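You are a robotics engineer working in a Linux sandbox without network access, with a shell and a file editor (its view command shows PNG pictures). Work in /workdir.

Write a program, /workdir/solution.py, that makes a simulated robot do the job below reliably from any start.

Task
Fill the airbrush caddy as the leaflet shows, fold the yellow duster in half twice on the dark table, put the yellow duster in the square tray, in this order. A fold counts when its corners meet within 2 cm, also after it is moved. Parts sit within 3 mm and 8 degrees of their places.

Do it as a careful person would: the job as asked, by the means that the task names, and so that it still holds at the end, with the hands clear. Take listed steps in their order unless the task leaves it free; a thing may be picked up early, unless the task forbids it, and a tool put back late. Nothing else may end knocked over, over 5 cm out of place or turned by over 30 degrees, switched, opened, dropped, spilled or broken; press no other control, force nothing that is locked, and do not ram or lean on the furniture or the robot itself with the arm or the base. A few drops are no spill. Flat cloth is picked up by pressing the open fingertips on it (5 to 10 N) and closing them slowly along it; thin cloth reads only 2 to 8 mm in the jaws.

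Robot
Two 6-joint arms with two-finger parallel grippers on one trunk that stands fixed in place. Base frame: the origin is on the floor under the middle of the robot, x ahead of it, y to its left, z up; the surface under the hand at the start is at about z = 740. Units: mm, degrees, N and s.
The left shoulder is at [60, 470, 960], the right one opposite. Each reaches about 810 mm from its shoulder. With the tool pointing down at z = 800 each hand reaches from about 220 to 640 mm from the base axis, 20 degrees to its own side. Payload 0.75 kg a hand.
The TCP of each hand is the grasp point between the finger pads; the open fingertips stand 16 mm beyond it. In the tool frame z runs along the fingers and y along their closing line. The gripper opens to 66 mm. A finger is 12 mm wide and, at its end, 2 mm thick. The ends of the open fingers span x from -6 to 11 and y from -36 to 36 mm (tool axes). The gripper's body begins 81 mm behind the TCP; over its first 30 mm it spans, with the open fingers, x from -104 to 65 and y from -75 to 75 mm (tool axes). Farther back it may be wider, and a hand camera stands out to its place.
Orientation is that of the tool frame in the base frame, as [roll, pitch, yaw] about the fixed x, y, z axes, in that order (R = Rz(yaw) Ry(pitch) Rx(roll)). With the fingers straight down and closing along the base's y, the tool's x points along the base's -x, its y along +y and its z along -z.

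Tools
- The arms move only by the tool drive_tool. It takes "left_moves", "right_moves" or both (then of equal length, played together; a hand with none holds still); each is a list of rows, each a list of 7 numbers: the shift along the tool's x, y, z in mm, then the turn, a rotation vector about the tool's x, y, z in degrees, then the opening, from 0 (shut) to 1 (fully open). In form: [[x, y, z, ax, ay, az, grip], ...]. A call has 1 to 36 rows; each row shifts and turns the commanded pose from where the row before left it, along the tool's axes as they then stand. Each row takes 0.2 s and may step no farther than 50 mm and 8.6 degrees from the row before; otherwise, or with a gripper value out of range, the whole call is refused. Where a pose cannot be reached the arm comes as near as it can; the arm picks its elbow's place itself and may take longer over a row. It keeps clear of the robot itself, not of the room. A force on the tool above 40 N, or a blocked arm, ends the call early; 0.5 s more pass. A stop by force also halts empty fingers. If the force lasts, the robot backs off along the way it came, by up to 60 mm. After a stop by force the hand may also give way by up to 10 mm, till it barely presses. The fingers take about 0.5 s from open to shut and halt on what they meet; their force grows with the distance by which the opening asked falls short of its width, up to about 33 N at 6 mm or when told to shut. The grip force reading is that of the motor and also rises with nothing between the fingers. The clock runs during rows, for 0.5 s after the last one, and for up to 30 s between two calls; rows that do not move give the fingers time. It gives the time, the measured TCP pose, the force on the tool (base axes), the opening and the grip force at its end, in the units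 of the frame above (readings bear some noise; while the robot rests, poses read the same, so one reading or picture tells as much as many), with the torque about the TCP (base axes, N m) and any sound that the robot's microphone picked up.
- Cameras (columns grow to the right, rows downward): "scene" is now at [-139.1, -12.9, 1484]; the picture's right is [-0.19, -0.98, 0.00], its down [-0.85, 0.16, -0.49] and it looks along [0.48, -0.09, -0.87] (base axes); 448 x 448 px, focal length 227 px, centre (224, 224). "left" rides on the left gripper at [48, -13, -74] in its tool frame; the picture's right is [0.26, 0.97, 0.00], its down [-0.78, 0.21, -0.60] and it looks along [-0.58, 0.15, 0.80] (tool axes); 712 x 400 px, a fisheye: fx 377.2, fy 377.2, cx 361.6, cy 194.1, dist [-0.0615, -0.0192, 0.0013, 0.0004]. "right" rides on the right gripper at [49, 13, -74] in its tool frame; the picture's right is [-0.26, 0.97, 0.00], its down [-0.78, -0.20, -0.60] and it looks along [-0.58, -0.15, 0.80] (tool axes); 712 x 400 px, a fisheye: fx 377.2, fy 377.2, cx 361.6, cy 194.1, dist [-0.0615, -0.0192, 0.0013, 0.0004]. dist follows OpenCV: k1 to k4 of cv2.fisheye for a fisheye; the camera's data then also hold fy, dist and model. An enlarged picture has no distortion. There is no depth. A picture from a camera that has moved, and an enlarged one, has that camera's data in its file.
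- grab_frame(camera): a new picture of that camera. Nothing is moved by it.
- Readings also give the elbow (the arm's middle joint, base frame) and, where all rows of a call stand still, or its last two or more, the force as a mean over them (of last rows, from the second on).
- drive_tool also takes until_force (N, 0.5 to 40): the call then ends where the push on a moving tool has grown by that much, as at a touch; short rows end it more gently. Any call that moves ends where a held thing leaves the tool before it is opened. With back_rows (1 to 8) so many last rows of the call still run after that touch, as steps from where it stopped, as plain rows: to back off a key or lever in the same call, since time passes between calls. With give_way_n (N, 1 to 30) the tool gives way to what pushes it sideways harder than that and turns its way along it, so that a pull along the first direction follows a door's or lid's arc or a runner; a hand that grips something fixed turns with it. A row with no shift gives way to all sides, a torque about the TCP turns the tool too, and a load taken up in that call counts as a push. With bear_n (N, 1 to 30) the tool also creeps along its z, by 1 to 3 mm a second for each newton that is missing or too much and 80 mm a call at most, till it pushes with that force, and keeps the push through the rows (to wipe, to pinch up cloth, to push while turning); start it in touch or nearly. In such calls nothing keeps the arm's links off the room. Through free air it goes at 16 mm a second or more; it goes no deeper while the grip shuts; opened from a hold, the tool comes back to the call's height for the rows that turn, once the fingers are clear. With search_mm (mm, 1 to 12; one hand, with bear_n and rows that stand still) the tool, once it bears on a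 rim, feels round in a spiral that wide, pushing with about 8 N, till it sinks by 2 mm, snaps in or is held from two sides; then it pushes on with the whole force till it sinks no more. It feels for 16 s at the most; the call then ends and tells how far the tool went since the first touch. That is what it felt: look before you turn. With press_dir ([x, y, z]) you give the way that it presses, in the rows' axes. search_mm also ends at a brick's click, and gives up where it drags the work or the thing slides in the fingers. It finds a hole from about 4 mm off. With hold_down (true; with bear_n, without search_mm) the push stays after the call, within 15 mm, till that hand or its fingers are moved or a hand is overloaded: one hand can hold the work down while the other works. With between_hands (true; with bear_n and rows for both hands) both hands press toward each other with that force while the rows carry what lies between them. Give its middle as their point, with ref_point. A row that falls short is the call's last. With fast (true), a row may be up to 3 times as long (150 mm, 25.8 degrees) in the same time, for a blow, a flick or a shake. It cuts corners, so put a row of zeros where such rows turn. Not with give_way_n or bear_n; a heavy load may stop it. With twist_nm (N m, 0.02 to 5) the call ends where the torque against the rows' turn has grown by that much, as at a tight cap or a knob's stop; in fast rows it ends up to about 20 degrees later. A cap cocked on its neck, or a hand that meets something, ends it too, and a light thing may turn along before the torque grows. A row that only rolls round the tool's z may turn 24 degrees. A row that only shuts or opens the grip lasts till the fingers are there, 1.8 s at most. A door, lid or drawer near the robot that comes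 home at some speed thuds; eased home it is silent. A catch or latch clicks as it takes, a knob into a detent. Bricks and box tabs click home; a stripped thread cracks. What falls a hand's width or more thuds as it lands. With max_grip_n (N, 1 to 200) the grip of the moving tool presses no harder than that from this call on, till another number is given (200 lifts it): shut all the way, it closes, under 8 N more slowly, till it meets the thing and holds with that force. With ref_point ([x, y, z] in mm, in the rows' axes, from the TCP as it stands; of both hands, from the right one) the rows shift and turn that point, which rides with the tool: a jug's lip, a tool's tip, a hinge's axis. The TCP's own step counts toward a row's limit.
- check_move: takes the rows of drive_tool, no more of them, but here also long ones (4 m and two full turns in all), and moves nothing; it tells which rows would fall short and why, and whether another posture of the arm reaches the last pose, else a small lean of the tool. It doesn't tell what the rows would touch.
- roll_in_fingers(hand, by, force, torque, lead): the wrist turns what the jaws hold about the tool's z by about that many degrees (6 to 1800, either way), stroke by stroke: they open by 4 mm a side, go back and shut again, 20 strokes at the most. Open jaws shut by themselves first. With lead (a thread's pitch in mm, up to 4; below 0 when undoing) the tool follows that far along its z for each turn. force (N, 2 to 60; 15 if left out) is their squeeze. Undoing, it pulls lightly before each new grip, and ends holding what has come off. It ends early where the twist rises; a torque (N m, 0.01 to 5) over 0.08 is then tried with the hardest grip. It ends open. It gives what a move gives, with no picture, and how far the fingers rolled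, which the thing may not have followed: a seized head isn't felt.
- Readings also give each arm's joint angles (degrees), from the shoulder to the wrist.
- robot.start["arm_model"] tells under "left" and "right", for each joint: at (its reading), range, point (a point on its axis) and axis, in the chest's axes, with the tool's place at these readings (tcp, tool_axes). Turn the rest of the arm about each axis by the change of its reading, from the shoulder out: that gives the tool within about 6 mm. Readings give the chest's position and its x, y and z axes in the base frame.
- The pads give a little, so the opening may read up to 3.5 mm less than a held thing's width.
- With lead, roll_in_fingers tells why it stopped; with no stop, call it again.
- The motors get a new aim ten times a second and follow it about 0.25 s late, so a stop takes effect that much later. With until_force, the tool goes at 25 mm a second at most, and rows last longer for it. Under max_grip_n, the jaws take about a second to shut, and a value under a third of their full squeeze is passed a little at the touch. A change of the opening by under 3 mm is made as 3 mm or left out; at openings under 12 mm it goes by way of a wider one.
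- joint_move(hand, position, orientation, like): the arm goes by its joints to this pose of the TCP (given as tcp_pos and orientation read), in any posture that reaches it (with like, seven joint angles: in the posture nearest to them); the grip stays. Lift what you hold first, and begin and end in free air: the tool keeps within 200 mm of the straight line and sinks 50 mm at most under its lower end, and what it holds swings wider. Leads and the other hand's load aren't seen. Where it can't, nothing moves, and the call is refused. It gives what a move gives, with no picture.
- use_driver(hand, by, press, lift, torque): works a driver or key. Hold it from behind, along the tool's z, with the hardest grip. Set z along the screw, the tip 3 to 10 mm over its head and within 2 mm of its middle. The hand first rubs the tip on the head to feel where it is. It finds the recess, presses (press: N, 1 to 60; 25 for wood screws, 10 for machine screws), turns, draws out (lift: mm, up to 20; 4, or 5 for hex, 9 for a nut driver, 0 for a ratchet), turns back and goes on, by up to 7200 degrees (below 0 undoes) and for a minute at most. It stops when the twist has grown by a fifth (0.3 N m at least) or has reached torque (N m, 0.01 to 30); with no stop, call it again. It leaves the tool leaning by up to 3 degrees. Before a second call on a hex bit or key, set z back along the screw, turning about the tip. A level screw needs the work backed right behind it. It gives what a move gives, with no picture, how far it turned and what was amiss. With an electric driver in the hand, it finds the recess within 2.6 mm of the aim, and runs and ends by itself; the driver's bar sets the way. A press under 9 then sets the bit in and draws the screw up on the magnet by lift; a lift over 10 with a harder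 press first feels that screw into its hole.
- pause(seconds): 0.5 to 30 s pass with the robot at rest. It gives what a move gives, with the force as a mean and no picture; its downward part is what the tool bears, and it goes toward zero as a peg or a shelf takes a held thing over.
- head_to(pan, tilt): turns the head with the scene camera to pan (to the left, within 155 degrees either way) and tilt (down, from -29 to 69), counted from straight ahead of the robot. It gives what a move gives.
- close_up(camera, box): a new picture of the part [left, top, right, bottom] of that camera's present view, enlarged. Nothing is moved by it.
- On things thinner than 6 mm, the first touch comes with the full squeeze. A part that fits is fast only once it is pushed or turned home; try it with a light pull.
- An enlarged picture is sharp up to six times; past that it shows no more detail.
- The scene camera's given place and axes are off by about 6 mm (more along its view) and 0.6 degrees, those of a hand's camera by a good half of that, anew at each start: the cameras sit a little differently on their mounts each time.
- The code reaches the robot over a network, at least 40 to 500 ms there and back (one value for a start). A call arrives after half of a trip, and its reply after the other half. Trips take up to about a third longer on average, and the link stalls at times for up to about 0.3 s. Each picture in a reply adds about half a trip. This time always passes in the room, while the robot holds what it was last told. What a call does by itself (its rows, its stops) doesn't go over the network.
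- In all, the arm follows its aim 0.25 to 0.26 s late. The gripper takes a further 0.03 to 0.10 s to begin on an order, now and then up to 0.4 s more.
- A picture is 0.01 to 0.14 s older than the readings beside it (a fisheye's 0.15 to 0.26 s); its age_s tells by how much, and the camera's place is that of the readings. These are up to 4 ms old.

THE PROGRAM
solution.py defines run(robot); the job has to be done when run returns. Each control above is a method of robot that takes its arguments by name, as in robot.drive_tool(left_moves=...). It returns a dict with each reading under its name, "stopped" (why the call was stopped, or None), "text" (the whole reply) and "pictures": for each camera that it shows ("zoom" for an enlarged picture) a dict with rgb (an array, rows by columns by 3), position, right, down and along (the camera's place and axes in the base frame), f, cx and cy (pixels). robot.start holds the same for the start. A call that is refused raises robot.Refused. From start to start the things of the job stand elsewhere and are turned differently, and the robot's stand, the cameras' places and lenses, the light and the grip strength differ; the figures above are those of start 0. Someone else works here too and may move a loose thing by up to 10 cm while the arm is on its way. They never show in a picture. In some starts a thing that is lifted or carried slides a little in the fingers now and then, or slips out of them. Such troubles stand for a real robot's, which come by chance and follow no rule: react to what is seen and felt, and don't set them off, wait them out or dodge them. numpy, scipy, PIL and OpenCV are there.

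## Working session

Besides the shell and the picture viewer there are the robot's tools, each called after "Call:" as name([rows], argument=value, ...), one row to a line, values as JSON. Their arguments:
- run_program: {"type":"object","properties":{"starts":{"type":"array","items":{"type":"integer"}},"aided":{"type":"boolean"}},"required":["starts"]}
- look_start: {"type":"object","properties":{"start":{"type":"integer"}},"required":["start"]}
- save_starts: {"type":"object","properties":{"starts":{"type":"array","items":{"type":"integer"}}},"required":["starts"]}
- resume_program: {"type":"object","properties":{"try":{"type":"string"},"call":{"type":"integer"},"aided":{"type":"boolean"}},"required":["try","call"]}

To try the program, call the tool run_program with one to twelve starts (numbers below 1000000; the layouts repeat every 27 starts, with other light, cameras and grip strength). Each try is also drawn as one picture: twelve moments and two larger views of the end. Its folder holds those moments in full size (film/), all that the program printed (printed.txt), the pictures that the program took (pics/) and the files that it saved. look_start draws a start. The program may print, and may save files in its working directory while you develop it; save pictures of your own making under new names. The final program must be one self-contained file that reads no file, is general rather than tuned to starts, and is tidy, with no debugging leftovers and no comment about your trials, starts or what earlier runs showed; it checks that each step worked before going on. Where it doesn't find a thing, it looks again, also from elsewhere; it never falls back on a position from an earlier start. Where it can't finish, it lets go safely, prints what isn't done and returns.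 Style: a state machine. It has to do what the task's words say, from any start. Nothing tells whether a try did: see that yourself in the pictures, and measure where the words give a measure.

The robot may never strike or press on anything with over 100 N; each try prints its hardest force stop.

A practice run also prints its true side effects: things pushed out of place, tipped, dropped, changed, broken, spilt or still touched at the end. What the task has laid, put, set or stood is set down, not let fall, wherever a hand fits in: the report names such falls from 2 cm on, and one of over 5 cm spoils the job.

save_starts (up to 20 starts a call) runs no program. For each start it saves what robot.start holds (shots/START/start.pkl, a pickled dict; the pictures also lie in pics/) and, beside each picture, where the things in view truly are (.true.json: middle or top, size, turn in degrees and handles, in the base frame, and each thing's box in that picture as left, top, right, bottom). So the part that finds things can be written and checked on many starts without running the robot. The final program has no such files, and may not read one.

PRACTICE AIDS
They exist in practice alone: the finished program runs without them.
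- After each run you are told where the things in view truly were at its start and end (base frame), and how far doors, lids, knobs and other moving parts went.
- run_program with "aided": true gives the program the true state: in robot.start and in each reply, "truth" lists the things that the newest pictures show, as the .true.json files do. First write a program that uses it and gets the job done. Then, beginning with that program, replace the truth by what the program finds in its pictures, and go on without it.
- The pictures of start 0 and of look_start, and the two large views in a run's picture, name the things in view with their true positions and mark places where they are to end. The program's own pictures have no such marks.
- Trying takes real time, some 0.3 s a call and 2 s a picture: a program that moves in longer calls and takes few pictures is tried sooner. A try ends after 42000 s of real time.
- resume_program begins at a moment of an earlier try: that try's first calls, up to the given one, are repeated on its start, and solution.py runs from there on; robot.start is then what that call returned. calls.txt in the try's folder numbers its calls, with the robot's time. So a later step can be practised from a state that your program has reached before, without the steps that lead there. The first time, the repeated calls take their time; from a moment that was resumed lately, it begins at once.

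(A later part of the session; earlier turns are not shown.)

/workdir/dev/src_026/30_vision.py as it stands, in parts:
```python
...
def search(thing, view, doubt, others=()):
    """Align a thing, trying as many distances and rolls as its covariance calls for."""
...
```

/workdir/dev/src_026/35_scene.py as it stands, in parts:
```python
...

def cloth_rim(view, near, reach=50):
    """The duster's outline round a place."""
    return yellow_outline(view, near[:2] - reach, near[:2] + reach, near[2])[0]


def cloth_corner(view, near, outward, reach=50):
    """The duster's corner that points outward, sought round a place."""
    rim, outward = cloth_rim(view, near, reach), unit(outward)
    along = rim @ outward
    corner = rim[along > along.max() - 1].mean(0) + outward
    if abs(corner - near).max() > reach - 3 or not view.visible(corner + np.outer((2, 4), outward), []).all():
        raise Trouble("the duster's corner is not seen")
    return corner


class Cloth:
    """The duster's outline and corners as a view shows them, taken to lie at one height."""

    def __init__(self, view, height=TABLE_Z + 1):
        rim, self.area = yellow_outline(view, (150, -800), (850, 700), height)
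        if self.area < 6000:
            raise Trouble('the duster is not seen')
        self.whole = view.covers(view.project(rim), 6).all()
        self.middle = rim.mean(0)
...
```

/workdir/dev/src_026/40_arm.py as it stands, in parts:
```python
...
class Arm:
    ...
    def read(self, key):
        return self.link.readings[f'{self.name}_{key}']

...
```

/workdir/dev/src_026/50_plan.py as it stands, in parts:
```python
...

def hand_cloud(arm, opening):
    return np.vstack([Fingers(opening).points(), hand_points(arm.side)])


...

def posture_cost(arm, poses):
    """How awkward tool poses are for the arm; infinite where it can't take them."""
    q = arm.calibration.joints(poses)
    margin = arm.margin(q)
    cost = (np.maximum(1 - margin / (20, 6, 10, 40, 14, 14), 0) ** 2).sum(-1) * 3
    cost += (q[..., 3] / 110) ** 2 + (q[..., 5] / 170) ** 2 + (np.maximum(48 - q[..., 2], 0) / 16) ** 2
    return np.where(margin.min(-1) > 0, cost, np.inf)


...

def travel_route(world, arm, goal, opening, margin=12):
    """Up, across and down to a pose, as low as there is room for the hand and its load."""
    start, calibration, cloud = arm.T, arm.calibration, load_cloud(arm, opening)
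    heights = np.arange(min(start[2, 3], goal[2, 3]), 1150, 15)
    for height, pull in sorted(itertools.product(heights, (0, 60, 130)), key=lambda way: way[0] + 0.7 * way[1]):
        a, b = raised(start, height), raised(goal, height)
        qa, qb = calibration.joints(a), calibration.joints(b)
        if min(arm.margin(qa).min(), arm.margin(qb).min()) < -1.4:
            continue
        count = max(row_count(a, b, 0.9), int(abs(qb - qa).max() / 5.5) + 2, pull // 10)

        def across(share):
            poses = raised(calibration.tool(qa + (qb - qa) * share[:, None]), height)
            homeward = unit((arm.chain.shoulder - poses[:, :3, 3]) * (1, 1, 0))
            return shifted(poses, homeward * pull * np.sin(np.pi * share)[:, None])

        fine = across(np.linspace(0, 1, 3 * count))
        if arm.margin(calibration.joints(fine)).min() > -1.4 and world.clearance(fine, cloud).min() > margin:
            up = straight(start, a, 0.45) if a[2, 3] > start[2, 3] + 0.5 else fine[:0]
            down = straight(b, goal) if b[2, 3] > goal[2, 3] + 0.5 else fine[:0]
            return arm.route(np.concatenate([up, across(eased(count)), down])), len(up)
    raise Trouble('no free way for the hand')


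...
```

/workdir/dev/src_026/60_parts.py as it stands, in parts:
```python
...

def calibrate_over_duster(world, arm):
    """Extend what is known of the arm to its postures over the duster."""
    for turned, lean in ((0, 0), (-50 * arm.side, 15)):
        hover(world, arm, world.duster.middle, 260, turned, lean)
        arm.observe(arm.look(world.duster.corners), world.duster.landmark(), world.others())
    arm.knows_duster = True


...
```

```bash
cd /workdir; grep -il -E 'drape|midline|middle line|ridge' runs/*/solution.py dev/drv/*.py dev/*.py 2>/dev/null | head; for r in 015 016; do for d in runs/${r}_*; do echo "== $d $(grep -h -m1 '\] P ' $d/notes.txt | cut -c1-200)"; grep -h -E 'TRUTH|closed|pinch|jaws' $d/notes.txt | cut -c1-170 | head -14; done; done | head -120
```

```text
runs/015_start120/solution.py
runs/015_start147/solution.py
runs/015_start174/solution.py
runs/015_start39/solution.py
runs/015_start66/solution.py
runs/015_start93/solution.py
runs/016_start120/solution.py
runs/016_start147/solution.py
runs/016_start174/solution.py
runs/016_start201/solution.py
== runs/015_start120 [0 0s] P {'opening': 38, 'two_opening': 44, 'inset': 50, 'force': 2, 'rows': 10, 'lean': 25, 'stroke': 15, 'bite': 32, 'tilt': 8, 'stow_opening': 40, 'drag': 50, 'two_off': 0}
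[27 66s] closed 20.0 21.0 19.5
[47 99s] closed 15.9 17.0 19.0
[77 147s] TRUTH cleared [[555, -160, 741], [559, 101, 741], [296, 108, 741], [292, -153, 741]] 1.0 742.0 pairs 263.09 263.09 all 372.7
[102 194s] TRUTH flat [[555, -160, 741], [559, 101, 741], [296, 108, 741], [292, -153, 741]] 1.0 742.0 pairs 263.09 263.09 all 372.7
[111 224s] closed [423.74  52.2  738.29   0.5    0.7   12.     2.    17.5 ] [ 419.95 -107.47  739.76   -1.6    -2.1    11.4     2.     16.  ]
[115 226s] TRUTH eased [[541, -156, 741], [540, 104, 741], [309, 106, 741], [308, -154, 741]] 0.92 764.0 pairs 233.01 231.01 all 349.95
[117 231s] TRUTH risen [[470, -157, 742], [469, 102, 743], [466, 94, 741], [459, -154, 750]] 0.11 874.0 pairs 13.93 8.77 all 259.0
== runs/015_start147 [0 0s] P {'opening': 24, 'two_opening': 30, 'inset': 30, 'force': 2, 'rows': 10, 'lean': 40, 'stroke': 0, 'bite': 24, 'tilt': 16, 'stow_opening': 32, 'drag': 50, 'two_off': 15}
[26 65s] closed 19.9 21.0 18.7
[55 108s] closed 16.0 17.0 18.5
[74 130s] TRUTH cleared [[555, -160, 741], [559, 101, 741], [296, 108, 741], [292, -153, 741]] 1.0 742.0 pairs 263.09 263.09 all 372.7
[99 177s] TRUTH flat [[555, -160, 741], [559, 101, 741], [296, 108, 741], [292, -153, 741]] 1.0 742.0 pairs 263.09 263.09 all 372.7
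[108 202s] closed [434.5   77.17 739.18   2.5   -2.7    2.7    9.     0.  ] [ 426.46 -123.91  739.94   -1.8    -2.      2.4    12.4     0.1 ]
[112 204s] TRUTH eased [[556, -164, 741], [567, 97, 741], [309, 112, 741], [296, -148, 741]] 1.0 743.0 pairs 260.49 258.44 all 370.38
== runs/015_start174 [0 0s] P {'opening': 30, 'two_opening': 36, 'inset': 30, 'force': 1, 'rows': 10, 'lean': 0, 'stroke': 30, 'bite': 24, 'tilt': 4, 'stow_opening': 32, 'drag': 70, 'two_off': 0}
[29 71s] closed 19.9 21.0 19.3
[51 107s] closed 16.0 17.0 18.6
[70 130s] TRUTH cleared [[555, -160, 741], [559, 100, 741], [296, 107, 741], [292, -153, 741]] 1.0 742.0 pairs 263.09 263.09 all 371.98
[95 179s] TRUTH flat [[555, -160, 741], [559, 100, 741], [296, 107, 741], [292, -153, 741]] 1.0 742.0 pairs 263.09 263.09 all 371.98
[104 207s] closed [422.    88.37 739.56  -0.4   -1.3    8.6    2.    33.2 ] [ 419.82 -115.45  739.62   -0.4     0.6     7.5     1.6    33.1 ]
[108 208s] TRUTH eased [[535, -161, 741], [540, 100, 741], [312, 113, 741], [297, -147, 741]] 0.93 765.0 pairs 238.41 228.37 all 353.28
[110 213s] TRUTH risen [[485, -167, 769], [494, 92, 755], [490, 104, 754], [485, -144, 745]] 0.15 884.0 pairs 33.24 12.69 all 271.46
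[112 219s] TRUTH laid [[428, -159, 741], [436, 101, 742], [431, 113, 741], [435, -147, 741]] 0.52 760.0 pairs 13.89 13.04 all 272.02
[125 244s] TRUTH half [[431, -159, 741], [435, 101, 743], [430, 112, 741], [434, -147, 741]] 0.53 755.0 pairs 12.37 12.25 all 271.0
[131 262s] closed [365.54 -10.67 740.95   1.2   -0.2    6.9    2.    33.  ]
[134 264s] TRUTH eased [[434, -151, 743], [436, 78, 742], [425, 104, 741], [435, -152, 741]] 0.5 766.0 pairs 2.45 28.25 all 256.2
[136 269s] TRUTH risen [[417, 29, 742], [432, 57, 767], [423, 128, 741], [421, -91, 741]] 0.25 880.0 pairs 120.07 76.14 all 219.01
[138 274s] TRUTH laid [[409, 21, 741], [434, 7, 757], [408, 105, 751], [411, -108, 747]] 0.25 776.0 pairs 129.15 101.57 all 213.06
[149 285s] TRUTH quarter [[405, 5, 741], [429, -1, 746], [398, 98, 747], [413, -119, 742]] 0.26 777.0 pairs 124.26 103.74 all 217.58
== runs/015_start39 [0 0s] P {'opening': 30, 'two_opening': 36, 'inset': 30, 'force': 2, 'rows': 10, 'lean': 0, 'stroke': 15, 'bite': 24, 'tilt': 8, 'stow_opening': 32, 'drag': 50, 'two_off': 0}
[28 67s] closed 19.8 21.0 18.0
[48 101s] closed 16.1 17.0 18.1
[69 125s] TRUTH cleared [[555, -160, 741], [559, 101, 741], [296, 108, 741], [292, -153, 741]] 1.0 742.0 pairs 263.09 263.09 all 372.7
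[94 171s] TRUTH flat [[555, -160, 741], [559, 101, 741], [296, 108, 741], [292, -153, 741]] 1.0 742.0 pairs 263.09 263.09 all 372.7
[105 200s] closed [430.52  71.83 738.79   0.9    0.9    9.2    2.1   23.3 ] [ 426.67 -129.83  739.73    0.4     0.3    10.      2.1    31.  ]
[109 202s] TRUTH eased [[521, -165, 741], [540, 95, 741], [325, 114, 741], [297, -143, 741]] 0.87 762.0 pairs 225.08 215.84 all 340.96
[111 206s] TRUTH risen [[459, -165, 772], [481, 92, 756], [451, 110, 774], [449, -145, 761]] 0.15 883.0 pairs 24.92 39.34 all 275.12
[113 211s] TRUTH laid [[418, -160, 741], [435, 100, 741], [403, 118, 741], [422, -141, 741]] 0.49 759.0 pairs 19.42 36.72 all 278.4
[126 230s] TRUTH half [[417, -159, 741], [436, 101, 741], [404, 119, 742], [420, -140, 741]] 0.51 765.0 pairs 19.24 36.73 all 278.31
[131 245s] closed [370.06 -26.99 741.2    1.5    3.    13.2    2.4   31.  ]
[134 247s] TRUTH eased [[387, -150, 741], [440, 80, 741], [412, 104, 742], [391, -134, 741]] 0.44 783.0 pairs 16.49 36.89 all 255.23
[136 251s] TRUTH risen [[395, 2, 741], [413, 49, 741], [393, 57, 742], [359, 17, 742]] 0.13 877.0 pairs 39.01 21.56 all 62.78
[138 256s] TRUTH laid [[360, -90, 740], [424, 14, 741], [377, 47, 741], [337, -54, 741]] 0.28 777.0 pairs 42.73 57.43 all 138.05
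[149 270s] TRUTH quarter [[361, -89, 741], [422, 14, 741], [373, 48, 741], [336, -55, 741]] 0.3 766.0 pairs 42.2 59.64 all 137.52
== runs/015_start66 [0 0s] P {'opening': 22, 'two_opening': 28, 'inset': 30, 'force': 2, 'rows': 10, 'lean': 0, 'stroke': 15, 'bite': 18, 'tilt': 8, 'stow_opening': 26, 'drag': 50, 'two_off': 0}
[26 66s] closed 19.8 21.0 18.8
[48 103s] closed 16.0 17.0 17.8
[78 146s] TRUTH cleared [[555, -160, 741], [559, 101, 741], [296, 108, 741], [292, -153, 741]] 1.0 742.0 pairs 263.09 263.09 all 372.7
[103 194s] TRUTH flat [[555, -160, 741], [559, 101, 741], [296, 108, 741], [292, -153, 741]] 1.0 742.0 pairs 263.09 263.09 all 372.7
[111 219s] closed [421.5   92.25 739.7    1.4   -1.5    3.1    3.4    1.2 ] [ 422.78 -107.26  739.87   -1.4    -0.7     3.3     1.7     0.1 ]
[115 221s] TRUTH eased [[530, -157, 741], [538, 104, 741], [305, 111, 741], [303, -149, 741]] 0.92 761.0 pairs 227.14 233.11 all 349.93
== runs/015_start93 [0 0s] P {'opening': 30, 'two_opening': 36, 'inset': 18, 'force': 2, 'rows': 10, 'lean': 25, 'stroke': 15, 'bite': 24, 'tilt': 0, 'stow_opening': 32, 'drag': 50, 'two_off': -20}
[45 114s] closed 19.9 21.0 17.6
[67 148s] closed 16.0 17.0 17.4
[88 172s] TRUTH cleared [[555, -160, 741], [559, 101, 741], [296, 108, 741], [292, -153, 741]] 1.0 742.0 pairs 263.09 263.09 all 372.7
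[113 218s] TRUTH flat [[555, -160, 741], [559, 101, 741], [296, 108, 741], [292, -153, 741]] 1.0 742.0 pairs 263.09 263.09 all 372.7
[120 245s] closed [427.22  86.37 738.89  -3.4    3.1    9.2    2.3   15.5 ] [ 424.46 -140.8   739.67   -0.7    -0.5    12.4     2.3    19.6 ]
[124 247s] TRUTH eased [[529, -157, 741], [533, 103, 741], [299, 105, 741], [306, -155, 741]] 0.91 759.0 pairs 223.01 234.01 all 348.63
[126 252s] TRUTH risen [[457, -162, 760], [472, 97, 752], [453, 104, 746], [427, -152, 761]] 0.16 878.0 pairs 31.64 21.12 all 266.4
== runs/016_start120 [0 0s] P {'two': 'lay_fold', 'opening': 46}
[40 117s] closed 20.0 21.0 18.7
[61 152s] closed 15.9 17.0 18.5
[89 186s] TRUTH cleared [[555, -160, 741], [559, 101, 741], [296, 108, 741], [292, -153, 741]] 1.0 742.0 pairs 263.09 263.09 all 372.7
[114 235s] TRUTH flat [[555, -160, 741], [559, 101, 741], [296, 108, 741], [292, -153, 741]] 1.0 742.0 pairs 263.09 263.09 all 372.7
[124 263s] closed [426.19  45.91 739.86   2.4   -2.6    2.5    4.1    0.2 ] [ 421.74 -109.01  740.02   -2.9    -2.1     2.4     4.1     0.3 ]
[126 265s] TRUTH eased [[529, -158, 741], [532, 102, 741], [328, 118, 741], [296, -140, 741]] 0.87 775.0 pairs 233.69 204.63 all 341.43
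[129 279s] TRUTH turned [[545, 102, 762], [309, 113, 747], [285, 119, 757], [529, 70, 741]] 0.17 879.0 pairs 41.48 26.68 all 260.6
[131 284s] TRUTH laid [[542, 64, 741], [302, 74, 741], [267, 54, 741], [520, 30, 741]] 0.45 771.0 pairs 40.5 40.31 all 275.18
[145 304s] TRUTH half [[541, 65, 745], [302, 77, 741], [267, 57, 741], [519, 30, 741]] 0.49 763.0 pairs 41.53 40.31 all 274.15
[157 327s] TRUTH before [[541, 65, 745], [302, 76, 741], [267, 57, 741], [519, 30, 741]] 0.49 763.0 pairs 41.53 39.82 all 274.15
[159 337s] closed [294.66  28.66 742.37  -3.3    2.     9.1    3.8    3.8 ] [301.47 -31.4  743.84  -3.2    0.1   10.8    3.8    6.3 ]
[163 339s] TRUTH eased [[541, 68, 744], [298, 68, 750], [296, 49, 757], [520, 33, 741]] 0.46 769.0 pairs 40.93 20.35 all 246.08
[165 346s] TRUTH hanging [[333, 15, 741], [296, 61, 949], [296, 50, 992], [278, 19, 745]] 0.09 1003.0 pairs 55.29 44.38 all 256.12
[167 353s] TRUTH half down [[338, 12, 741], [452, 49, 783], [462, 52, 848], [290, 15, 741]] 0.34 859.0 pairs 48.09 65.83 all 205.92
== runs/016_start147 [0 0s] P {'two': 'lay_fold', 'plough': 0, 'gap': 2, 'opening2': 40, 'force': 1.3, 'opening3': 46, 'plough3': 0}
[26 70s] closed 19.9 21.0 19.7
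[45 103s] closed 16.0 17.0 18.8
[66 128s] TRUTH cleared [[555, -160, 741], [559, 101, 741], [296, 108, 741], [292, -153, 741]] 1.0 742.0 pairs 263.09 263.09 all 372.7
[91 177s] TRUTH flat [[555, -160, 741], [559, 101, 741], [296, 108, 741], [292, -153, 741]] 1.0 742.0 pairs 263.09 263.09 all 372.7
[101 208s] closed [431.6   52.97 739.54  -1.4   -0.2    7.3    2.1   19.  ] [ 428.72 -107.11  740.33    2.1     0.7     7.9     2.1    15.7 ]
[103 210s] TRUTH eased [[543, -153, 741], [540, 107, 741], [308, 106, 741], [314, -153, 741]] 0.9 771.0 pairs 229.0 232.0 all 349.72
[106 224s] TRUTH turned [[548, 93, 752], [296, 113, 743], [302, 101, 747], [537, 76, 752]] 0.14 881.0 pairs 20.25 14.0 all 252.95
[108 230s] TRUTH laid [[542, 72, 743], [281, 71, 741], [281, 48, 741], [534, 63, 741]] 0.48 768.0 pairs 12.21 23.0 all 262.11
[119 247s] TRUTH half [[541, 73, 743], [281, 71, 741], [281, 49, 741], [534, 64, 741]] 0.51 761.0 pairs 11.58 22.0 all 261.11
[129 268s] TRUTH before [[541, 73, 743], [281, 71, 741], [281, 49, 741], [534, 64, 741]] 0.52 758.0 pairs 11.58 22.0 all 261.11
[131 273s] closed [301.64  43.43 741.85  -0.5   -0.8    0.7   14.1    0.  ] [304.16 -45.02 742.72   0.5    2.7    1.6   11.5    0.1 ]
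[135 275s] TRUTH eased [[527, 67, 742], [293, 67, 772], [270, 42, 745], [521, 56, 741]] 0.48 779.0 pairs 12.57 43.39 all 258.23
[137 281s] TRUTH hanging [[319, 48, 741], [292, 70, 988], [244, 16, 936], [305, -8, 741]] 0.11 997.0 pairs 57.72 89.02 all 259.35
[139 287s] TRUTH half down [[314, 51, 741], [455, 73, 848], [405, 22, 798], [309, -8, 741]] 0.33 854.0 pairs 59.21 87.18 all 198.31
== runs/016_start174 [0 0s] P {'two': 'lay_fold', 'opening2': 44, 'tilt': 8, 'inset2': 30, 'opening': 54, 'carry': 150}
[26 72s] closed 19.9 21.0 19.0
[49 111s] closed 16.0 17.0 18.5
[70 137s] TRUTH cleared [[555, -160, 741], [559, 100, 741], [296, 107, 741], [292, -153, 741]] 1.0 742.0 pairs 263.09 263.09 all 371.98
[95 188s] TRUTH flat [[555, -160, 741], [559, 100, 741], [296, 107, 741], [292, -153, 741]] 1.0 742.0 pairs 263.09 263.09 all 371.98
[103 215s] closed [422.58  57.21 740.51   2.3   -3.3    1.6    4.3    0.6 ] [417.41 -95.48 739.77  -2.2   -3.     1.7    4.3    0.  ]
[105 217s] TRUTH eased [[510, -165, 741], [533, 95, 741], [327, 113, 741], [308, -145, 741]] 0.82 775.0 pairs 202.99 206.78 all 332.83
[108 231s] TRUTH turned [[553, 84, 778], [302, 104, 749], [285, 84, 753], [539, 65, 744]] 0.13 878.0 pairs 41.39 26.55 all 269.16
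[110 237s] TRUTH laid [[550, 36, 741], [294, 65, 742], [281, 57, 741], [526, 1, 741]] 0.42 771.0 pairs 42.44 15.3 all 269.82
[124 257s] TRUTH half [[556, 31, 741], [303, 75, 742], [291, 69, 741], [531, -6, 741]] 0.47 762.0 pairs 44.65 13.45 all 267.71
[134 278s] TRUTH before [[556, 31, 741], [303, 75, 742], [291, 69, 741], [531, -6, 741]] 0.47 762.0 pairs 44.65 13.45 all 267.71
[136 289s] closed [318.33  34.62 742.4   -3.8    2.7    8.5    2.3   32.7 ] [311.78   4.86 745.41  -4.7   -3.    10.5    2.7    8.4 ]
[140 291s] TRUTH eased [[566, 30, 741], [325, 66, 767], [323, 49, 765], [540, -8, 741]] 0.45 769.0 pairs 46.04 17.23 all 245.06
[142 301s] TRUTH hanging [[390, 93, 741], [322, 67, 982], [321, 52, 979], [338, 36, 741]] 0.16 982.0 pairs 77.16 15.33 all 251.76
[144 308s] TRUTH half down [[395, 94, 741], [482, 40, 840], [482, 24, 841], [329, 37, 748]] 0.3 841.0 pairs 87.49 16.03 all 179.52
== runs/016_start201 [0 0s] P {'two': 'drape_two', 'opening2': 56, 'force': 1.3, 'opening': 54}
[27 84s] closed 19.7 21.0 18.7
[49 131s] closed 16.2 17.0 16.6
[75 171s] TRUTH cleared [[555, -160, 741], [559, 100, 741], [296, 107, 741], [292, -153, 741]] 1.0 742.0 pairs 263.09 263.09 all 371.98
[100 232s] TRUTH flat [[555, -160, 741], [559, 100, 741], [296, 107, 741], [292, -153, 741]] 1.0 742.0 pairs 263.09 263.09 all 371.98
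[110 271s] closed [435.79  36.14 739.42  -0.9    1.3    7.4    2.6   14.7 ] [ 428.85 -119.36  740.05   -3.3    -1.2     8.1     2.6    23.4 ]
[112 273s] TRUTH eased [[528, -157, 741], [526, 103, 741], [314, 108, 741], [316, -152, 741]] 0.83 777.0 pairs 212.06 212.06 all 340.62
[115 289s] TRUTH turned [[545, 95, 772], [300, 127, 750], [282, 109, 744], [538, 94, 752]] 0.13 885.0 pairs 21.21 26.15 all 264.86
[117 295s] TRUTH laid [[554, 39, 742], [297, 85, 743], [287, 88, 742], [544, 60, 741]] 0.45 776.0 pairs 23.28 10.49 all 271.46
[128 315s] TRUTH half [[558, 33, 742], [302, 85, 743], [292, 88, 742], [549, 52, 741]] 0.52 764.0 pairs 21.05 10.49 all 271.63
[136 350s] closed [431.29  41.49 740.25   0.1   -2.4    1.3    3.4   18.7 ] [412.94 -49.27 742.06   0.7    0.4    1.8    4.6    7.6 ]
[140 352s] TRUTH eased [[534, 31, 741], [326, 80, 743], [321, 89, 742], [522, 57, 741]] 0.43 774.0 pairs 28.64 10.34 all 220.76
[142 358s] TRUTH risen [[493, 33, 746], [456, 56, 760], [461, 65, 754], [479, 57, 754]] 0.1 880.0 pairs 28.91 11.92 all 45.96
[144 364s] TRUTH laid [[452, 38, 741], [414, 55, 741], [430, 61, 741], [440, 67, 742]] 0.26 774.0 pairs 31.4 17.09 all 41.63
[157 393s] TRUTH quarter [[452, 37, 741], [415, 54, 741], [430, 60, 741], [440, 66, 742]] 0.27 773.0 pairs 31.4 16.16 all 40.72
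```

```bash
cd /workdir; cat src/40_arm.py
```

```text
# -------------------------------------------------------------------- arms

class Trouble(Exception):
    """A step did not work as planned."""


class Link:
    """The robot's controls and its newest readings."""

    def __init__(self, robot):
        self.robot, self.readings = robot, robot.start

    def call(self, control, **arguments):
        try:
            reply = getattr(self.robot, control)(**arguments)
        except self.robot.Refused as refusal:
            raise Trouble(f'{control} was refused: {refusal}') from refusal
        if 'left_tcp_pos' in reply:
            self.readings = reply
        return reply


def hinge(axis, degrees):
    """Rotations about one base axis, for any array of angles."""
    cross = np.cross(np.eye(3), axis)
    radians = np.asarray(degrees)[..., None, None] * RAD
    return np.eye(3) + np.sin(radians) * cross + (1 - np.cos(radians)) * cross @ cross


class Chain:
    """An arm's kinematics as its motors read them. Works on stacks of poses and of joint angles."""
    UPPER_ARM, FOREARM, HAND = np.array([59.55, 0, 300]), 300.0, 199.74

    def __init__(self, side):
        self.side, self.shoulder = side, np.array([60, 470 * side, 960.0])

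    def forward(self, q):
        q = np.moveaxis(q, -1, 0)
        upper = hinge(Z, -self.side * q[0]) @ hinge(Y, q[1])
        fore = upper @ hinge(Y, q[2])
        tool = fore @ hinge(Z, -self.side * q[3]) @ hinge(Y, q[4]) @ hinge(Z, -self.side * q[5])
        T = np.tile(np.eye(4), q.shape[1:] + (1, 1))
        T[..., :3, :3] = tool
        T[..., :3, 3] = self.shoulder + upper @ self.UPPER_ARM + fore[..., 2] * self.FOREARM + tool[..., 2] * self.HAND
        return T

    def joints(self, T):
        """Joint angles with the elbow up; the elbow is straight where the pose is out of reach."""
        x, y, z = np.moveaxis(T[..., :3, 3] - T[..., :3, 2] * self.HAND - self.shoulder, -1, 0)
        upper, crook = norm(self.UPPER_ARM), np.arctan2(self.UPPER_ARM[0], self.UPPER_ARM[2])
        cosine = (x * x + y * y + z * z - upper ** 2 - self.FOREARM ** 2) / (2 * upper * self.FOREARM)
        bend = np.arccos(np.clip(cosine, -1, 1))
        lift = np.arctan2(np.hypot(x, y), z) - np.arctan2(self.FOREARM * np.sin(bend), upper + self.FOREARM * np.cos(bend))
        swivel = np.arctan2(y, x)
        wrist = hinge(Y, -(lift + bend) / RAD) @ hinge(Z, -swivel / RAD) @ T[..., :3, :3]
        return np.stack([-self.side * swivel, lift - crook, bend + crook,
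                         -self.side * np.arctan2(wrist[..., 1, 2], wrist[..., 0, 2]),
                         np.arccos(np.clip(wrist[..., 2, 2], -1, 1)),
                         -self.side * np.arctan2(wrist[..., 2, 1], -wrist[..., 2, 0])], -1) / RAD


class Calibration:
    """A Kalman filter for how the true hand and its camera lie off the readings."""
    OFFSET, SAG, BASE, MOUNT, LOCAL = slice(0, 6), slice(6, 12), slice(12, 18), slice(18, 24), slice(24, 30)
    LOCAL_DOUBT = spread(1.5, 0.3)

    def __init__(self, chain, mount):
        self.chain, self.mount, self.state = chain, mount, np.zeros(30)
        self.doubt = block_diag(np.eye(6) * 2.0 ** 2, np.eye(6) * 0.6 ** 2, spread([7, 7, 3], [0.25, 0.25, 0.7]),
                                spread([2.2, 2.2, 5.5], 0.35, mount[:3, :3]), self.LOCAL_DOUBT)

    def bend(self, q, state):
        """What the true joint angles have over the read ones: offsets, and sag under the arm's weight."""
        _, upper, elbow, roll, pitch, _ = np.moveaxis(q * RAD, -1, 0)
        fore = upper + elbow
        loads = [0 * fore, 0.6 * (np.sin(upper + 0.2) + np.sin(fore)), np.sin(fore),
                 np.sin(fore) * np.sin(roll) * np.sin(pitch),
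                 np.cos(fore) * np.sin(pitch) + np.sin(fore) * np.cos(roll) * np.cos(pitch), 0 * fore]
        return state[self.OFFSET] + state[self.SAG] * np.stack(loads, -1)

    def base(self, state):
        shoulder = pose(position=self.chain.shoulder)
        return twisted(shoulder, state[self.BASE]) @ inverse(shoulder)

    def tool(self, q, state=None):
        state = self.state if state is None else state
        return twisted(self.base(state) @ self.chain.forward(q + self.bend(q, state)), state[self.LOCAL])

    def joints(self, T):
        true = self.chain.joints(inverse(self.base(self.state)) @ twisted(T, -self.state[self.LOCAL]))
        return true - self.bend(true - self.bend(true, self.state), self.state)

    def camera(self, q, state=None):
        state = self.state if state is None else state
        return self.tool(q, state) @ twisted(self.mount, state[self.MOUNT])

    def sensitivity(self, apparent):
        """How the state changes `apparent(state)`, a pose."""
        now = apparent(self.state)
        return np.array([twist_between(now, apparent(self.state + 0.01 * e)) / 0.01 for e in np.eye(30)]).T

    def learn(self, H, doubt, twist, information):
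        """Take in that a thing, expected with covariance `doubt`, was seen off by `twist`."""
        weight = np.linalg.inv(doubt)
        gain = self.doubt @ H.T @ weight
        self.state = self.state - gain @ twist
        self.doubt = self.doubt - gain @ (doubt - np.linalg.inv(weight + information)) @ gain.T

    def wander(self, travel):
        """The error that the joint model leaves changes as the arm moves."""
        keep = np.ones(30)
        keep[self.LOCAL] = np.exp(-travel / 400 - 0.002)
        self.state, self.doubt = self.state * keep, self.doubt * np.outer(keep, keep)
        self.doubt[self.LOCAL, self.LOCAL] += self.LOCAL_DOUBT * (1 - keep[-1] ** 2)


def eased(count):
    t = np.arange(1, count + 1) / count
    return t * t * (3 - 2 * t)


def row_count(A, B, pace):
    """How many rows an eased move takes at a share of the top speed."""
    twist = twist_between(A, B)
    return int(np.ceil(1 + 1.5 * max(norm(twist[:3]) / 45, norm(twist[3:]) / 8) / pace))


def straight(A, B, pace=0.6, count=None):
    twist = twist_between(A, B)
    return np.array([twisted(A, twist * t) for t in eased(count or row_count(A, B, pace))])


class Arm:
    """One arm. Poses are true tool poses in the world; routes are lists of read joint angles."""
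    LOWEST = np.array([-150, -90, 19, -160, 8, -172])
    HIGHEST = np.array([150, 68.5, 165, 160, 122, 172])
    STIFFNESS = 1.4     # N m per degree
    WIDEST, LEAST_STEP = 66.0, 0.025

    def __init__(self, link, name):
        self.link, self.name, self.side = link, name, 1 if name == 'left' else -1
        self.chain = Chain(self.side)
        self.lens = link.robot.start['pictures'][name]
        self.calibration = Calibration(self.chain, inverse(self.read_pose()) @ camera_pose(self.lens))
        self.calibrated, self.knows_duster, self.last_look = False, False, self.q
        # Friction: what each joint reads over its command after moving down (row 0) or up (row 1).
        self.lag = np.array([[0.3, 1.8, 1.1, 0.25, 0.15, 0.35], [-0.3, 0.2, 0.1, -0.25, -0.15, -0.35]])
        self.aim, self.aim_known = self.chain.forward(self.q - self.lag.mean(0)), False
        self.grip, self.held, self.parked = 1.0, None, False
        self.tones = np.float32([5.25, -0.04, 0])

    def read(self, key):
        return self.link.readings[f'{self.name}_{key}']

    def read_pose(self):
        return pose(Rotation.from_euler('xyz', self.read('orientation'), degrees=True).as_matrix(), self.read('tcp_pos'))

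    @property
    def q(self):
        coarse = np.delete(np.array(self.read('joint angles'), float), 2)
        fine = self.chain.joints(self.read_pose())
        return fine if abs(fine - coarse).max() < 2 else coarse

    @property
    def T(self):
        return self.calibration.tool(self.q)

    def uncertainty(self, T):
        """The standard deviation of the tool's place at a pose, in mm."""
        q = self.calibration.joints(T)
        H = self.calibration.sensitivity(lambda state: self.calibration.tool(q, state))[:3]
        return np.sqrt(np.linalg.eigvalsh(H @ self.calibration.doubt @ H.T)[-1])

    @property
    def opening(self):
        return self.read('opening')

    def margin(self, q):
        """Degrees to the nearest limit of each joint."""
        return np.minimum(q - self.LOWEST, self.HIGHEST - q)

    def route(self, poses):
        q = self.calibration.joints(poses)
        if self.margin(q).min() < -1.4 or abs(np.diff(np.vstack([self.q, q]), axis=0)).max() > 60:
            raise Trouble('a pose is out of reach')
        return q

    def aims(self, route, relax):
        """Commanded poses that lead the joints along a route in spite of their friction.
        With `relax`, joints that have no way to go are commanded so that they stay well stuck."""
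        lag, before, out = self.q - self.chain.joints(self.aim), self.q, []
        if relax:
            lag[2:] = self.lag.mean(0)[2:]
        for q in route:
            moving = abs(q - before) > self.LEAST_STEP
            lag = np.where(moving, self.lag[(q > before) * 1, np.arange(6)], lag)
            before = np.where(moving, q, before)
            out.append(self.chain.forward(before - lag))
        return out

    def learn_lag(self, before, route):
        """Update the friction estimate from where a free move ended."""
        lag = self.q - self.chain.joints(self.aim)
        steps = np.diff(np.vstack([before, route]), axis=0)
        for joint, asked in enumerate(steps.T):
            tail = np.cumsum(asked[::-1])
            if abs(tail).max() > self.LEAST_STEP:
                up = int(tail[np.argmax(abs(tail) > self.LEAST_STEP)] > 0)
                change = lag[joint] - self.lag[up, joint]
                self.lag[up, joint] += 0.6 * change
                self.lag[1 - up, joint] += 0.3 * change * (len(route) > 8)
        middle, half = self.lag.mean(0), np.maximum((self.lag[0] - self.lag[1]) / 2, 0.02)
        self.lag = middle + np.outer((1, -1), half)

    def follow(self, route, opening=None, free=True, **options):
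        return drive({self: route}, opening, free, **options)

    def move(self, T, opening=None, pace=0.6, free=True, **options):
        """Go straight to a pose."""
        return self.follow(self.route(straight(self.T, T, pace)), opening, free, **options)

    def miss(self, T, point):
        """How far a point of the tool is from where the pose T would put it."""
        return carry(T, point) - carry(self.T, point)

    def settle(self, T, point=(0, 0, 10), within=0.6, tries=3):
        """Correct the pose until a point of the tool is in its place."""
        if norm(twist_between(self.T, T)[3:]) > 1.5:
            self.move(T, pace=0.3)
        settle({self: carry(T, point)}, point, within, tries)

    def levers(self, q, point):
        """How a point of the tool moves for a degree of each joint."""
        places = [carry(self.calibration.tool(q + step), point) for step in np.vstack([np.zeros(6), np.eye(6) / 10])]
        return 10 * (places[1:] - places[0]).T

    def nudge(self, point, goal):
        """A short route that takes a point of the tool to a goal; the wrist, which sticks, is left alone."""
        J = self.levers(self.q, point)[:, :3]
        step = np.r_[np.linalg.solve(J.T @ J + 0.3 * np.eye(3), J.T @ (goal - carry(self.T, point))), 0, 0, 0]
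        return self.q + step * np.array([[0.5], [1]])

    def shoulder_step(self, point, goal):
        """The step of the two shoulder joints, which alone move smoothly, that takes a point of the tool to the height
        and bearing of a goal; and by how much it then falls short of the goal."""
        step, outward = np.zeros(6), unit((goal - self.chain.shoulder) * (1, 1, 0))
        for _ in range(2):
            *turns, short = np.linalg.solve(np.c_[self.levers(self.q + step, point)[:, :2], outward],
                                            goal - carry(self.calibration.tool(self.q + step), point))
            step[:2] += turns
        return step, short

    def line_up(self, point, goal, height):
        """Hold a point of the tool at a height over a goal, so that the shoulder's lift alone lowers it onto that."""
        for _ in range(7):
            (step, short), J = self.shoulder_step(point, goal), self.levers(self.q, point)
            note('  line', short, step[0] * norm(J[:, 0]), carry(self.T, point)[2] - goal[2], self.q - self.chain.joints(self.aim))  # dev
            if abs(short) < 0.55 and abs(step[0]) * norm(J[:, 0]) < 0.4:
                return
            fixes = np.array([np.linalg.solve(J[:, [0, 1, joint]], goal - carry(self.T, point) - J @ step) for joint in (2, 3, 4)])
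            joint = 2 + np.argmin(abs(fixes[:, 2]) * (3, 1.3, 1))
            away = np.zeros(6)
            if abs(short) >= 0.55:
                step[[0, 1, joint]] += np.clip(fixes[joint - 2], -3, 3)
                # A joint that sticks ends where it should only at the end of a brisk move.
                away[joint] = 1.3 * np.sign(J[2, joint])
            step[1] += height / J[2, 1]
            step[1] *= abs(step[1] * J[2, 1]) > 2
            self.follow(self.q + step + np.outer((1, 1, 0) if away.any() else (0,), away), relax=True)

    def jump(self, q):
        """Go by joint_move, which also tells the commanded pose anew."""
        aim = self.chain.forward(q - self.lag.mean(0))
        reply = self.link.call('joint_move', hand=self.name, position=aim[:3, 3].tolist(),
                               orientation=Rotation.from_matrix(aim[:3, :3]).as_euler('xyz', degrees=True).tolist(),
                               like=np.insert(q, 2, 0).tolist())
        self.aim, self.aim_known = aim, not reply['stopped']

    def spring(self, force, T):
        """How far the soft joints must be asked beyond a pose to push with a force on what the tool touches there."""
        return force @ self.levers(self.calibration.joints(T), np.zeros(3)) / RAD / 1000 / self.STIFFNESS

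    def check_hold(self, width):
        if self.opening < width - 6:
            name, self.held = self.held.name, None
            raise Trouble(f'the {name} has slipped from the fingers')

    def set_opening(self, opening, **options):
        self.follow([self.q], opening, False, **options)

    def look(self, points):
        """An enlarged picture of the hand camera that holds the points."""
        self.calibration.wander(abs(self.q - self.last_look) @ (8, 8, 6, 4, 4, 2))
        self.last_look = self.q
        T, lens = self.calibration.camera(self.q), self.lens
        local = carry(inverse(T), points)
        off_axis = np.minimum(np.arctan2(norm(local[:, :2]), local[:, 2]), 1.0)
        radius = off_axis * (1 + np.polyval([*lens['dist'][::-1], 0], off_axis ** 2))
        uv = unit(local[:, :2]) * radius[:, None] * lens['f'] + (lens['cx'], lens['cy'])
        size = np.array(lens['rgb'].shape[1::-1])
        half = np.minimum(np.clip(np.ptp(uv, axis=0).max() / 2 + 6, 65, 260), size / 2)
        centre = np.clip((uv.min(0) + uv.max(0)) / 2, half, size - half)
        box = np.r_[centre - half, centre + half].astype(int).tolist()
        picture = self.link.call('close_up', camera=self.name, box=box)['pictures']['zoom']
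        view = View(picture['rgb'], picture['f'], (picture['cx'], picture['cy']), T,
                    Thing('fingers', Fingers(self.opening), self.T))
        balance(view, self.tones)
        return view

    def observe(self, view, thing, others=(), least=0.5):
        """Find a thing near its expected pose, and learn about the arm from it. Gives the thing as seen, or None."""
        calibration, q = self.calibration, self.q
        seen_from_camera = inverse(view.T) @ thing.T
        H = calibration.sensitivity(lambda state: calibration.camera(q, state) @ seen_from_camera)
        doubt = H @ calibration.doubt @ H.T + thing.doubt
        found = search(thing, view, doubt, others)
        if found.found < least or found.count < 20:
            return None
        if surprise(thing.T, found.T, doubt) < 45:
            calibration.learn(H, doubt, twist_between(thing.T, found.T), found.information / 4)
        correction = calibration.camera(q) @ inverse(view.T)
        view.T, view.hand = calibration.camera(q), view.hand.at(self.T)
        seen = thing.at(correction @ found.T)
        seen.doubt = np.linalg.inv(np.linalg.inv(thing.doubt) + found.information / 20) + spread(0.7, 0.7)
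        return seen

    def find_fingertips(self):
        """Learn where the hand camera sits from the fingertips in its picture."""
        calibration, tips = self.calibration, Thing('fingertips', Fingertips(self.opening), np.eye(4))
        view = self.look(carry(self.T, [(x, y, 16) for x in (-25, 20) for y in (-55, 55)]))
        view.T, view.hand = twisted(calibration.mount, calibration.state[calibration.MOUNT]), None
        H = calibration.sensitivity(lambda state: twisted(calibration.mount, state[calibration.MOUNT]) @ inverse(view.T))
        doubt = H @ calibration.doubt @ H.T + spread(0.15, 0.2)
        found = search(tips, view, doubt)
        if found.found > 0.6:
            calibration.learn(H, doubt, twist_between(tips.T, found.T), found.information / 4)
        return found.found > 0.6


def drive(routes, opening=None, free=True, expect_stop=False, relax=False, **options):
    """Play routes of equal length for one or both arms. `opening` is one width or one for each row."""
    arms = list(routes)
    link, before = arms[0].link, [arm.q for arm in arms]
    aims = [arm.aims(routes[arm], relax) for arm in arms]
    rows = [[] for _ in arms]
    for index, goals in enumerate(zip(*aims)):
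        twists = [twist_between(arm.aim, goal) for arm, goal in zip(arms, goals)]
        pieces = int(max(max(norm(twist[:3]) / 49, norm(twist[3:]) / 8.5) for twist in twists)) + 1
        for arm, twist, moves in zip(arms, twists, rows):
            if opening is not None:
                arm.grip = float(np.clip(np.broadcast_to(opening, len(aims[0]))[index] / arm.WIDEST, 0, 1))
            for _ in range(pieces):
                moves.append([*(twist[:3] @ arm.aim[:3, :3] / pieces), *(twist[3:] @ arm.aim[:3, :3] / pieces), arm.grip])
                arm.aim = twisted(arm.aim, twist / pieces)
    for arm, moves in zip(arms, rows):
        moves.append([0, 0, 0, 0, 0, 0, arm.grip])
        arm.parked = False
    calls = np.array_split(np.array(rows), (len(rows[0]) + 35) // 36, axis=1)
    for call in calls:
        try:
            reply = link.call('drive_tool', **options, **{f'{arm.name}_moves': moves.tolist() for arm, moves in zip(arms, call)})
            short = max(map(float, re.findall(r'short by ([\d.]+) mm', reply['text'])), default=0)
            stopped = reply['stopped'] or (short > 4 and 'a pose was not reached')
        except Trouble as refusal:
            stopped = str(refusal)
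        if stopped:
            for arm in arms:
                arm.aim, arm.aim_known = arm.chain.forward(arm.q - arm.lag.mean(0)), False
            if expect_stop:
                return stopped
            raise Trouble(f'the move was stopped: {stopped}')
    if free:
        for arm, q in zip(arms, before):
            arm.learn_lag(q, routes[arm])
    return None


def settle(goals, point, within, tries, weights=(1, 1, 0.5)):
    """Correct one or both arms until a point of each tool is at its goal."""
    for _ in range(tries):
        routes = {arm: arm.nudge(point, goal) for arm, goal in goals.items()
                  if norm((goal - carry(arm.T, point)) * weights) >= within}
        if routes:
            drive(routes)
```

```bash
cd /workdir; grep -n 'table_edge\|board_edge' src/*.py | cut -c1-170; grep -n '^def \|^class ' src/30_vision.py src/35_scene.py src/50_plan.py src/60_parts.py src/20_shapes.py | cut -c1-150; python - <<'E'
import re
s=''.join(open(f'/workdir/src/{f}').read() for f in ('35_scene.py','50_plan.py','60_parts.py','30_vision.py'))
for n in ('def calibrate_over_duster','class Cloth','def cloth_corner','def cloth_rim','def posture_cost','def travel','def hand_cloud'):
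    i=s.index(n); m=re.search(r'\n\n\n',s[i:]); print(s[i:i+m.start()] if m else s[i:]); print()
E
```

```text
src/50_plan.py:17:        self.table_edge, self.board_edge = caddy[0, 3] - 297, caddy[1, 3] - 151
src/70_cloth.py:296:    x = max(world.table_edge + 12 + width / 2, 422)
src/70_cloth.py:297:    lowest, highest = world.tray.middle[1] + 105 + (P['room'] if x < 480 else 12) + length / 4, world.board_edge - 18 - length / 4
src/70_cloth.py:305:    high = at_height(edge + Y * np.clip(world.board_edge - edge[1], 15, 45), hang + 17)
src/70_cloth.py:329:    back = np.clip(pinch.points[:, 0].mean() - max(world.table_edge - 5, 300), 0, 60)
src/30_vision.py:5:def camera_pose(picture):
src/30_vision.py:10:def tones(rgb):
src/30_vision.py:38:def density(image, material):
src/30_vision.py:43:class Colours(dict):
src/30_vision.py:66:def sample(image, uv):
src/30_vision.py:72:class View:
src/30_vision.py:193:class Patch:
src/30_vision.py:233:def peaks(score, apart, count):
src/30_vision.py:239:def picture_jacobian(view, T, points):
src/30_vision.py:248:def follow_shift(view, T, points, shift, doubt):
src/30_vision.py:258:class Fit:
src/30_vision.py:265:def fit(thing, views, doubt, others=(), start=None, reaches=(5, 3.5, 2.5, 2, 1.5)):
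src/30_vision.py:293:def surprise(A, B, doubt):
src/30_vision.py:299:def align(thing, view, doubt, reach, others, trials):
src/30_vision.py:321:def search(thing, view, doubt, others=()):
src/35_scene.py:5:class Head:
src/35_scene.py:74:def find_caddy(view):
src/35_scene.py:102:def board_tones(view, world):
src/35_scene.py:112:def balance(view, reference):
src/35_scene.py:120:def attitudes(shape):
src/35_scene.py:128:def lowered(world, thing, eye):
src/35_scene.py:138:def wobble(world, thing):
src/35_scene.py:150:def merit_of(view, thing, others=()):
src/35_scene.py:157:def oddness(world, thing):
src/35_scene.py:163:def end_for_end(thing):
src/35_scene.py:169:def apart(a, b):
src/35_scene.py:174:def right_way_up(view, thing, others=()):
src/35_scene.py:195:class Finder:
src/35_scene.py:275:class Flat:
src/35_scene.py:285:def yellow_outline(view, low, high, height):
src/35_scene.py:299:def cloth_rim(view, near, reach=50):
src/35_scene.py:304:def cloth_corner(view, near, outward, reach=50):
src/35_scene.py:314:class Cloth:
src/35_scene.py:349:def find_tray(view):
src/50_plan.py:5:class World:
src/50_plan.py:95:def hand_cloud(arm, opening):
src/50_plan.py:99:def load_cloud(arm, opening=0):
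src/50_plan.py:105:class Holds:
src/50_plan.py:138:def posture_cost(arm, poses):
src/50_plan.py:147:def best_tools(world, arm, part, holds, wanted, needs_view):
src/50_plan.py:166:class Move:
src/50_plan.py:174:class Planner:
src/50_plan.py:260:def raised(T, height):
src/50_plan.py:264:def travel_route(world, arm, goal, opening, margin=12):
src/50_plan.py:288:def travel(world, arm, goal, opening=None, margin=12):
src/50_plan.py:301:def clear_above(world, arm, T, cloud, skip=None, least=25):
src/50_plan.py:307:def viewpoint(world, arm, target, distance, heading, lean=0, room=50):
src/60_parts.py:5:def frame_round(thing, margin):
src/60_parts.py:11:def frame_at(point, half):
src/60_parts.py:15:def park(world, arm):
src/60_parts.py:26:def withdraw(world, arm):
src/60_parts.py:35:def hover(world, arm, target, distance, turned=0, lean=0):
src/60_parts.py:43:def calibrate(world, arm):
src/60_parts.py:63:def calibrate_over_duster(world, arm):
src/60_parts.py:71:def weighed(world, view, guess, shift, tilt):
src/60_parts.py:83:def readings_of(world, view, part, earlier):
src/60_parts.py:97:def examine(world, arm, name):
src/60_parts.py:118:def is_seated(world, arm, name):
src/60_parts.py:132:def matching_tool(tool, held, goal):
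src/60_parts.py:140:class Handler:
src/20_shapes.py:11:def ring_points(radius, height, step, least=8):
src/20_shapes.py:17:def line_points(a, b, step):
src/20_shapes.py:24:def joined(pieces):
src/20_shapes.py:28:def box_distance(points, low, high):
src/20_shapes.py:33:class Round:
src/20_shapes.py:77:class Compound:
src/20_shapes.py:102:class Block:
src/20_shapes.py:118:def standing(radius, foot, *rows, faint=()):
src/20_shapes.py:124:def bottle(colour, radius=12, shoulder=41):
src/20_shapes.py:130:def cup(radius, height):
src/20_shapes.py:171:def shape_of(name):
src/20_shapes.py:175:def key_colour(name):
src/20_shapes.py:179:class Caddy:
src/20_shapes.py:205:class Tray:
src/20_shapes.py:226:class Fingers:
src/20_shapes.py:256:class Fingertips:
src/20_shapes.py:272:def hand_points(side):
src/20_shapes.py:284:class Thing:
def calibrate_over_duster(world, arm):
    """Extend what is known of the arm to its postures over the duster."""
    for turned, lean in ((0, 0), (-50 * arm.side, 15)):
        hover(world, arm, world.duster.middle, 260, turned, lean)
        arm.observe(arm.look(world.duster.corners), world.duster.landmark(), world.others())
    arm.knows_duster = True

class Cloth:
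    """The duster's outline and corners as a view shows them, taken to lie at one height."""

    def __init__(self, view, height=TABLE_Z + 1):
        rim, self.area = yellow_outline(view, (150, -800), (850, 700), height)
        if self.area < 6000:
            raise Trouble('the duster is not seen')
        self.whole = view.covers(view.project(rim), 6).all()
        self.middle = rim.mean(0)
        self.outline = rim + unit(rim - self.middle) * 0.5
        self.heading = (cv2.minAreaRect(np.float32(rim[:, :2]))[2] + 45) % 90 - 45
        self.size = np.ptp(rim @ turn(Z * self.heading), axis=0)[:2]
        # Near right, far right, far left, near left.
        self.corners = np.array([self.outline[np.argmax(self.outline @ towards(self.heading + diagonal))]
                                 for diagonal in (-135, -45, 45, 135)])

    @property
    def folds(self):
        """How many folds the outline's size tells of; None where it fits no number."""
        for folds, size in enumerate(((262, 262), (262, 132), (135, 135))):
            if abs(self.size - size).max() < 30 and self.area > 0.8 * self.size.prod():
                return folds
        return None

    def edge_near(self, point, outward):
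        """Where a line through a point leaves the duster."""
        offsets = self.outline - point
        along = offsets @ outward
        return point + outward * along[norm(offsets - np.outer(along, outward)) < 5].max(initial=-99)

    def landmark(self):
        smooth = sum(np.roll(self.outline, k, 0) for k in range(-2, 3))[::4] / 5
        return Thing('duster', Flat(smooth - self.middle), pose(position=self.middle), spread([1.5, 1.5, 1], 0.3))

def cloth_corner(view, near, outward, reach=50):
    """The duster's corner that points outward, sought round a place."""
    rim, outward = cloth_rim(view, near, reach), unit(outward)
    along = rim @ outward
    corner = rim[along > along.max() - 1].mean(0) + outward
    if abs(corner - near).max() > reach - 3 or not view.visible(corner + np.outer((2, 4), outward), []).all():
        raise Trouble("the duster's corner is not seen")
    return corner

def cloth_rim(view, near, reach=50):
    """The duster's outline round a place."""
    return yellow_outline(view, near[:2] - reach, near[:2] + reach, near[2])[0]

def posture_cost(arm, poses):
    """How awkward tool poses are for the arm; infinite where it can't take them."""
    q = arm.calibration.joints(poses)
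    margin = arm.margin(q)
    cost = (np.maximum(1 - margin / (20, 6, 10, 40, 14, 14), 0) ** 2).sum(-1) * 3
    cost += (q[..., 3] / 110) ** 2 + (q[..., 5] / 170) ** 2 + (np.maximum(48 - q[..., 2], 0) / 16) ** 2
    return np.where(margin.min(-1) > 0, cost, np.inf)

def travel_route(world, arm, goal, opening, margin=12):
    """Up, across and down to a pose, as low as there is room for the hand and its load."""
    start, calibration, cloud = arm.T, arm.calibration, load_cloud(arm, opening)
    heights = np.arange(min(start[2, 3], goal[2, 3]), 1150, 15)
    for height, pull in sorted(itertools.product(heights, (0, 60, 130)), key=lambda way: way[0] + 0.7 * way[1]):
        a, b = raised(start, height), raised(goal, height)
        qa, qb = calibration.joints(a), calibration.joints(b)
        if min(arm.margin(qa).min(), arm.margin(qb).min()) < -1.4:
            continue
        count = max(row_count(a, b, 0.9), int(abs(qb - qa).max() / 5.5) + 2, pull // 10)

        def across(share):
            poses = raised(calibration.tool(qa + (qb - qa) * share[:, None]), height)
            homeward = unit((arm.chain.shoulder - poses[:, :3, 3]) * (1, 1, 0))
            return shifted(poses, homeward * pull * np.sin(np.pi * share)[:, None])

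        fine = across(np.linspace(0, 1, 3 * count))
        if arm.margin(calibration.joints(fine)).min() > -1.4 and world.clearance(fine, cloud).min() > margin:
            up = straight(start, a, 0.45) if a[2, 3] > start[2, 3] + 0.5 else fine[:0]
            down = straight(b, goal) if b[2, 3] > goal[2, 3] + 0.5 else fine[:0]
            return arm.route(np.concatenate([up, across(eased(count)), down])), len(up)
    raise Trouble('no free way for the hand')

def hand_cloud(arm, opening):
    return np.vstack([Fingers(opening).points(), hand_points(arm.side)])
```

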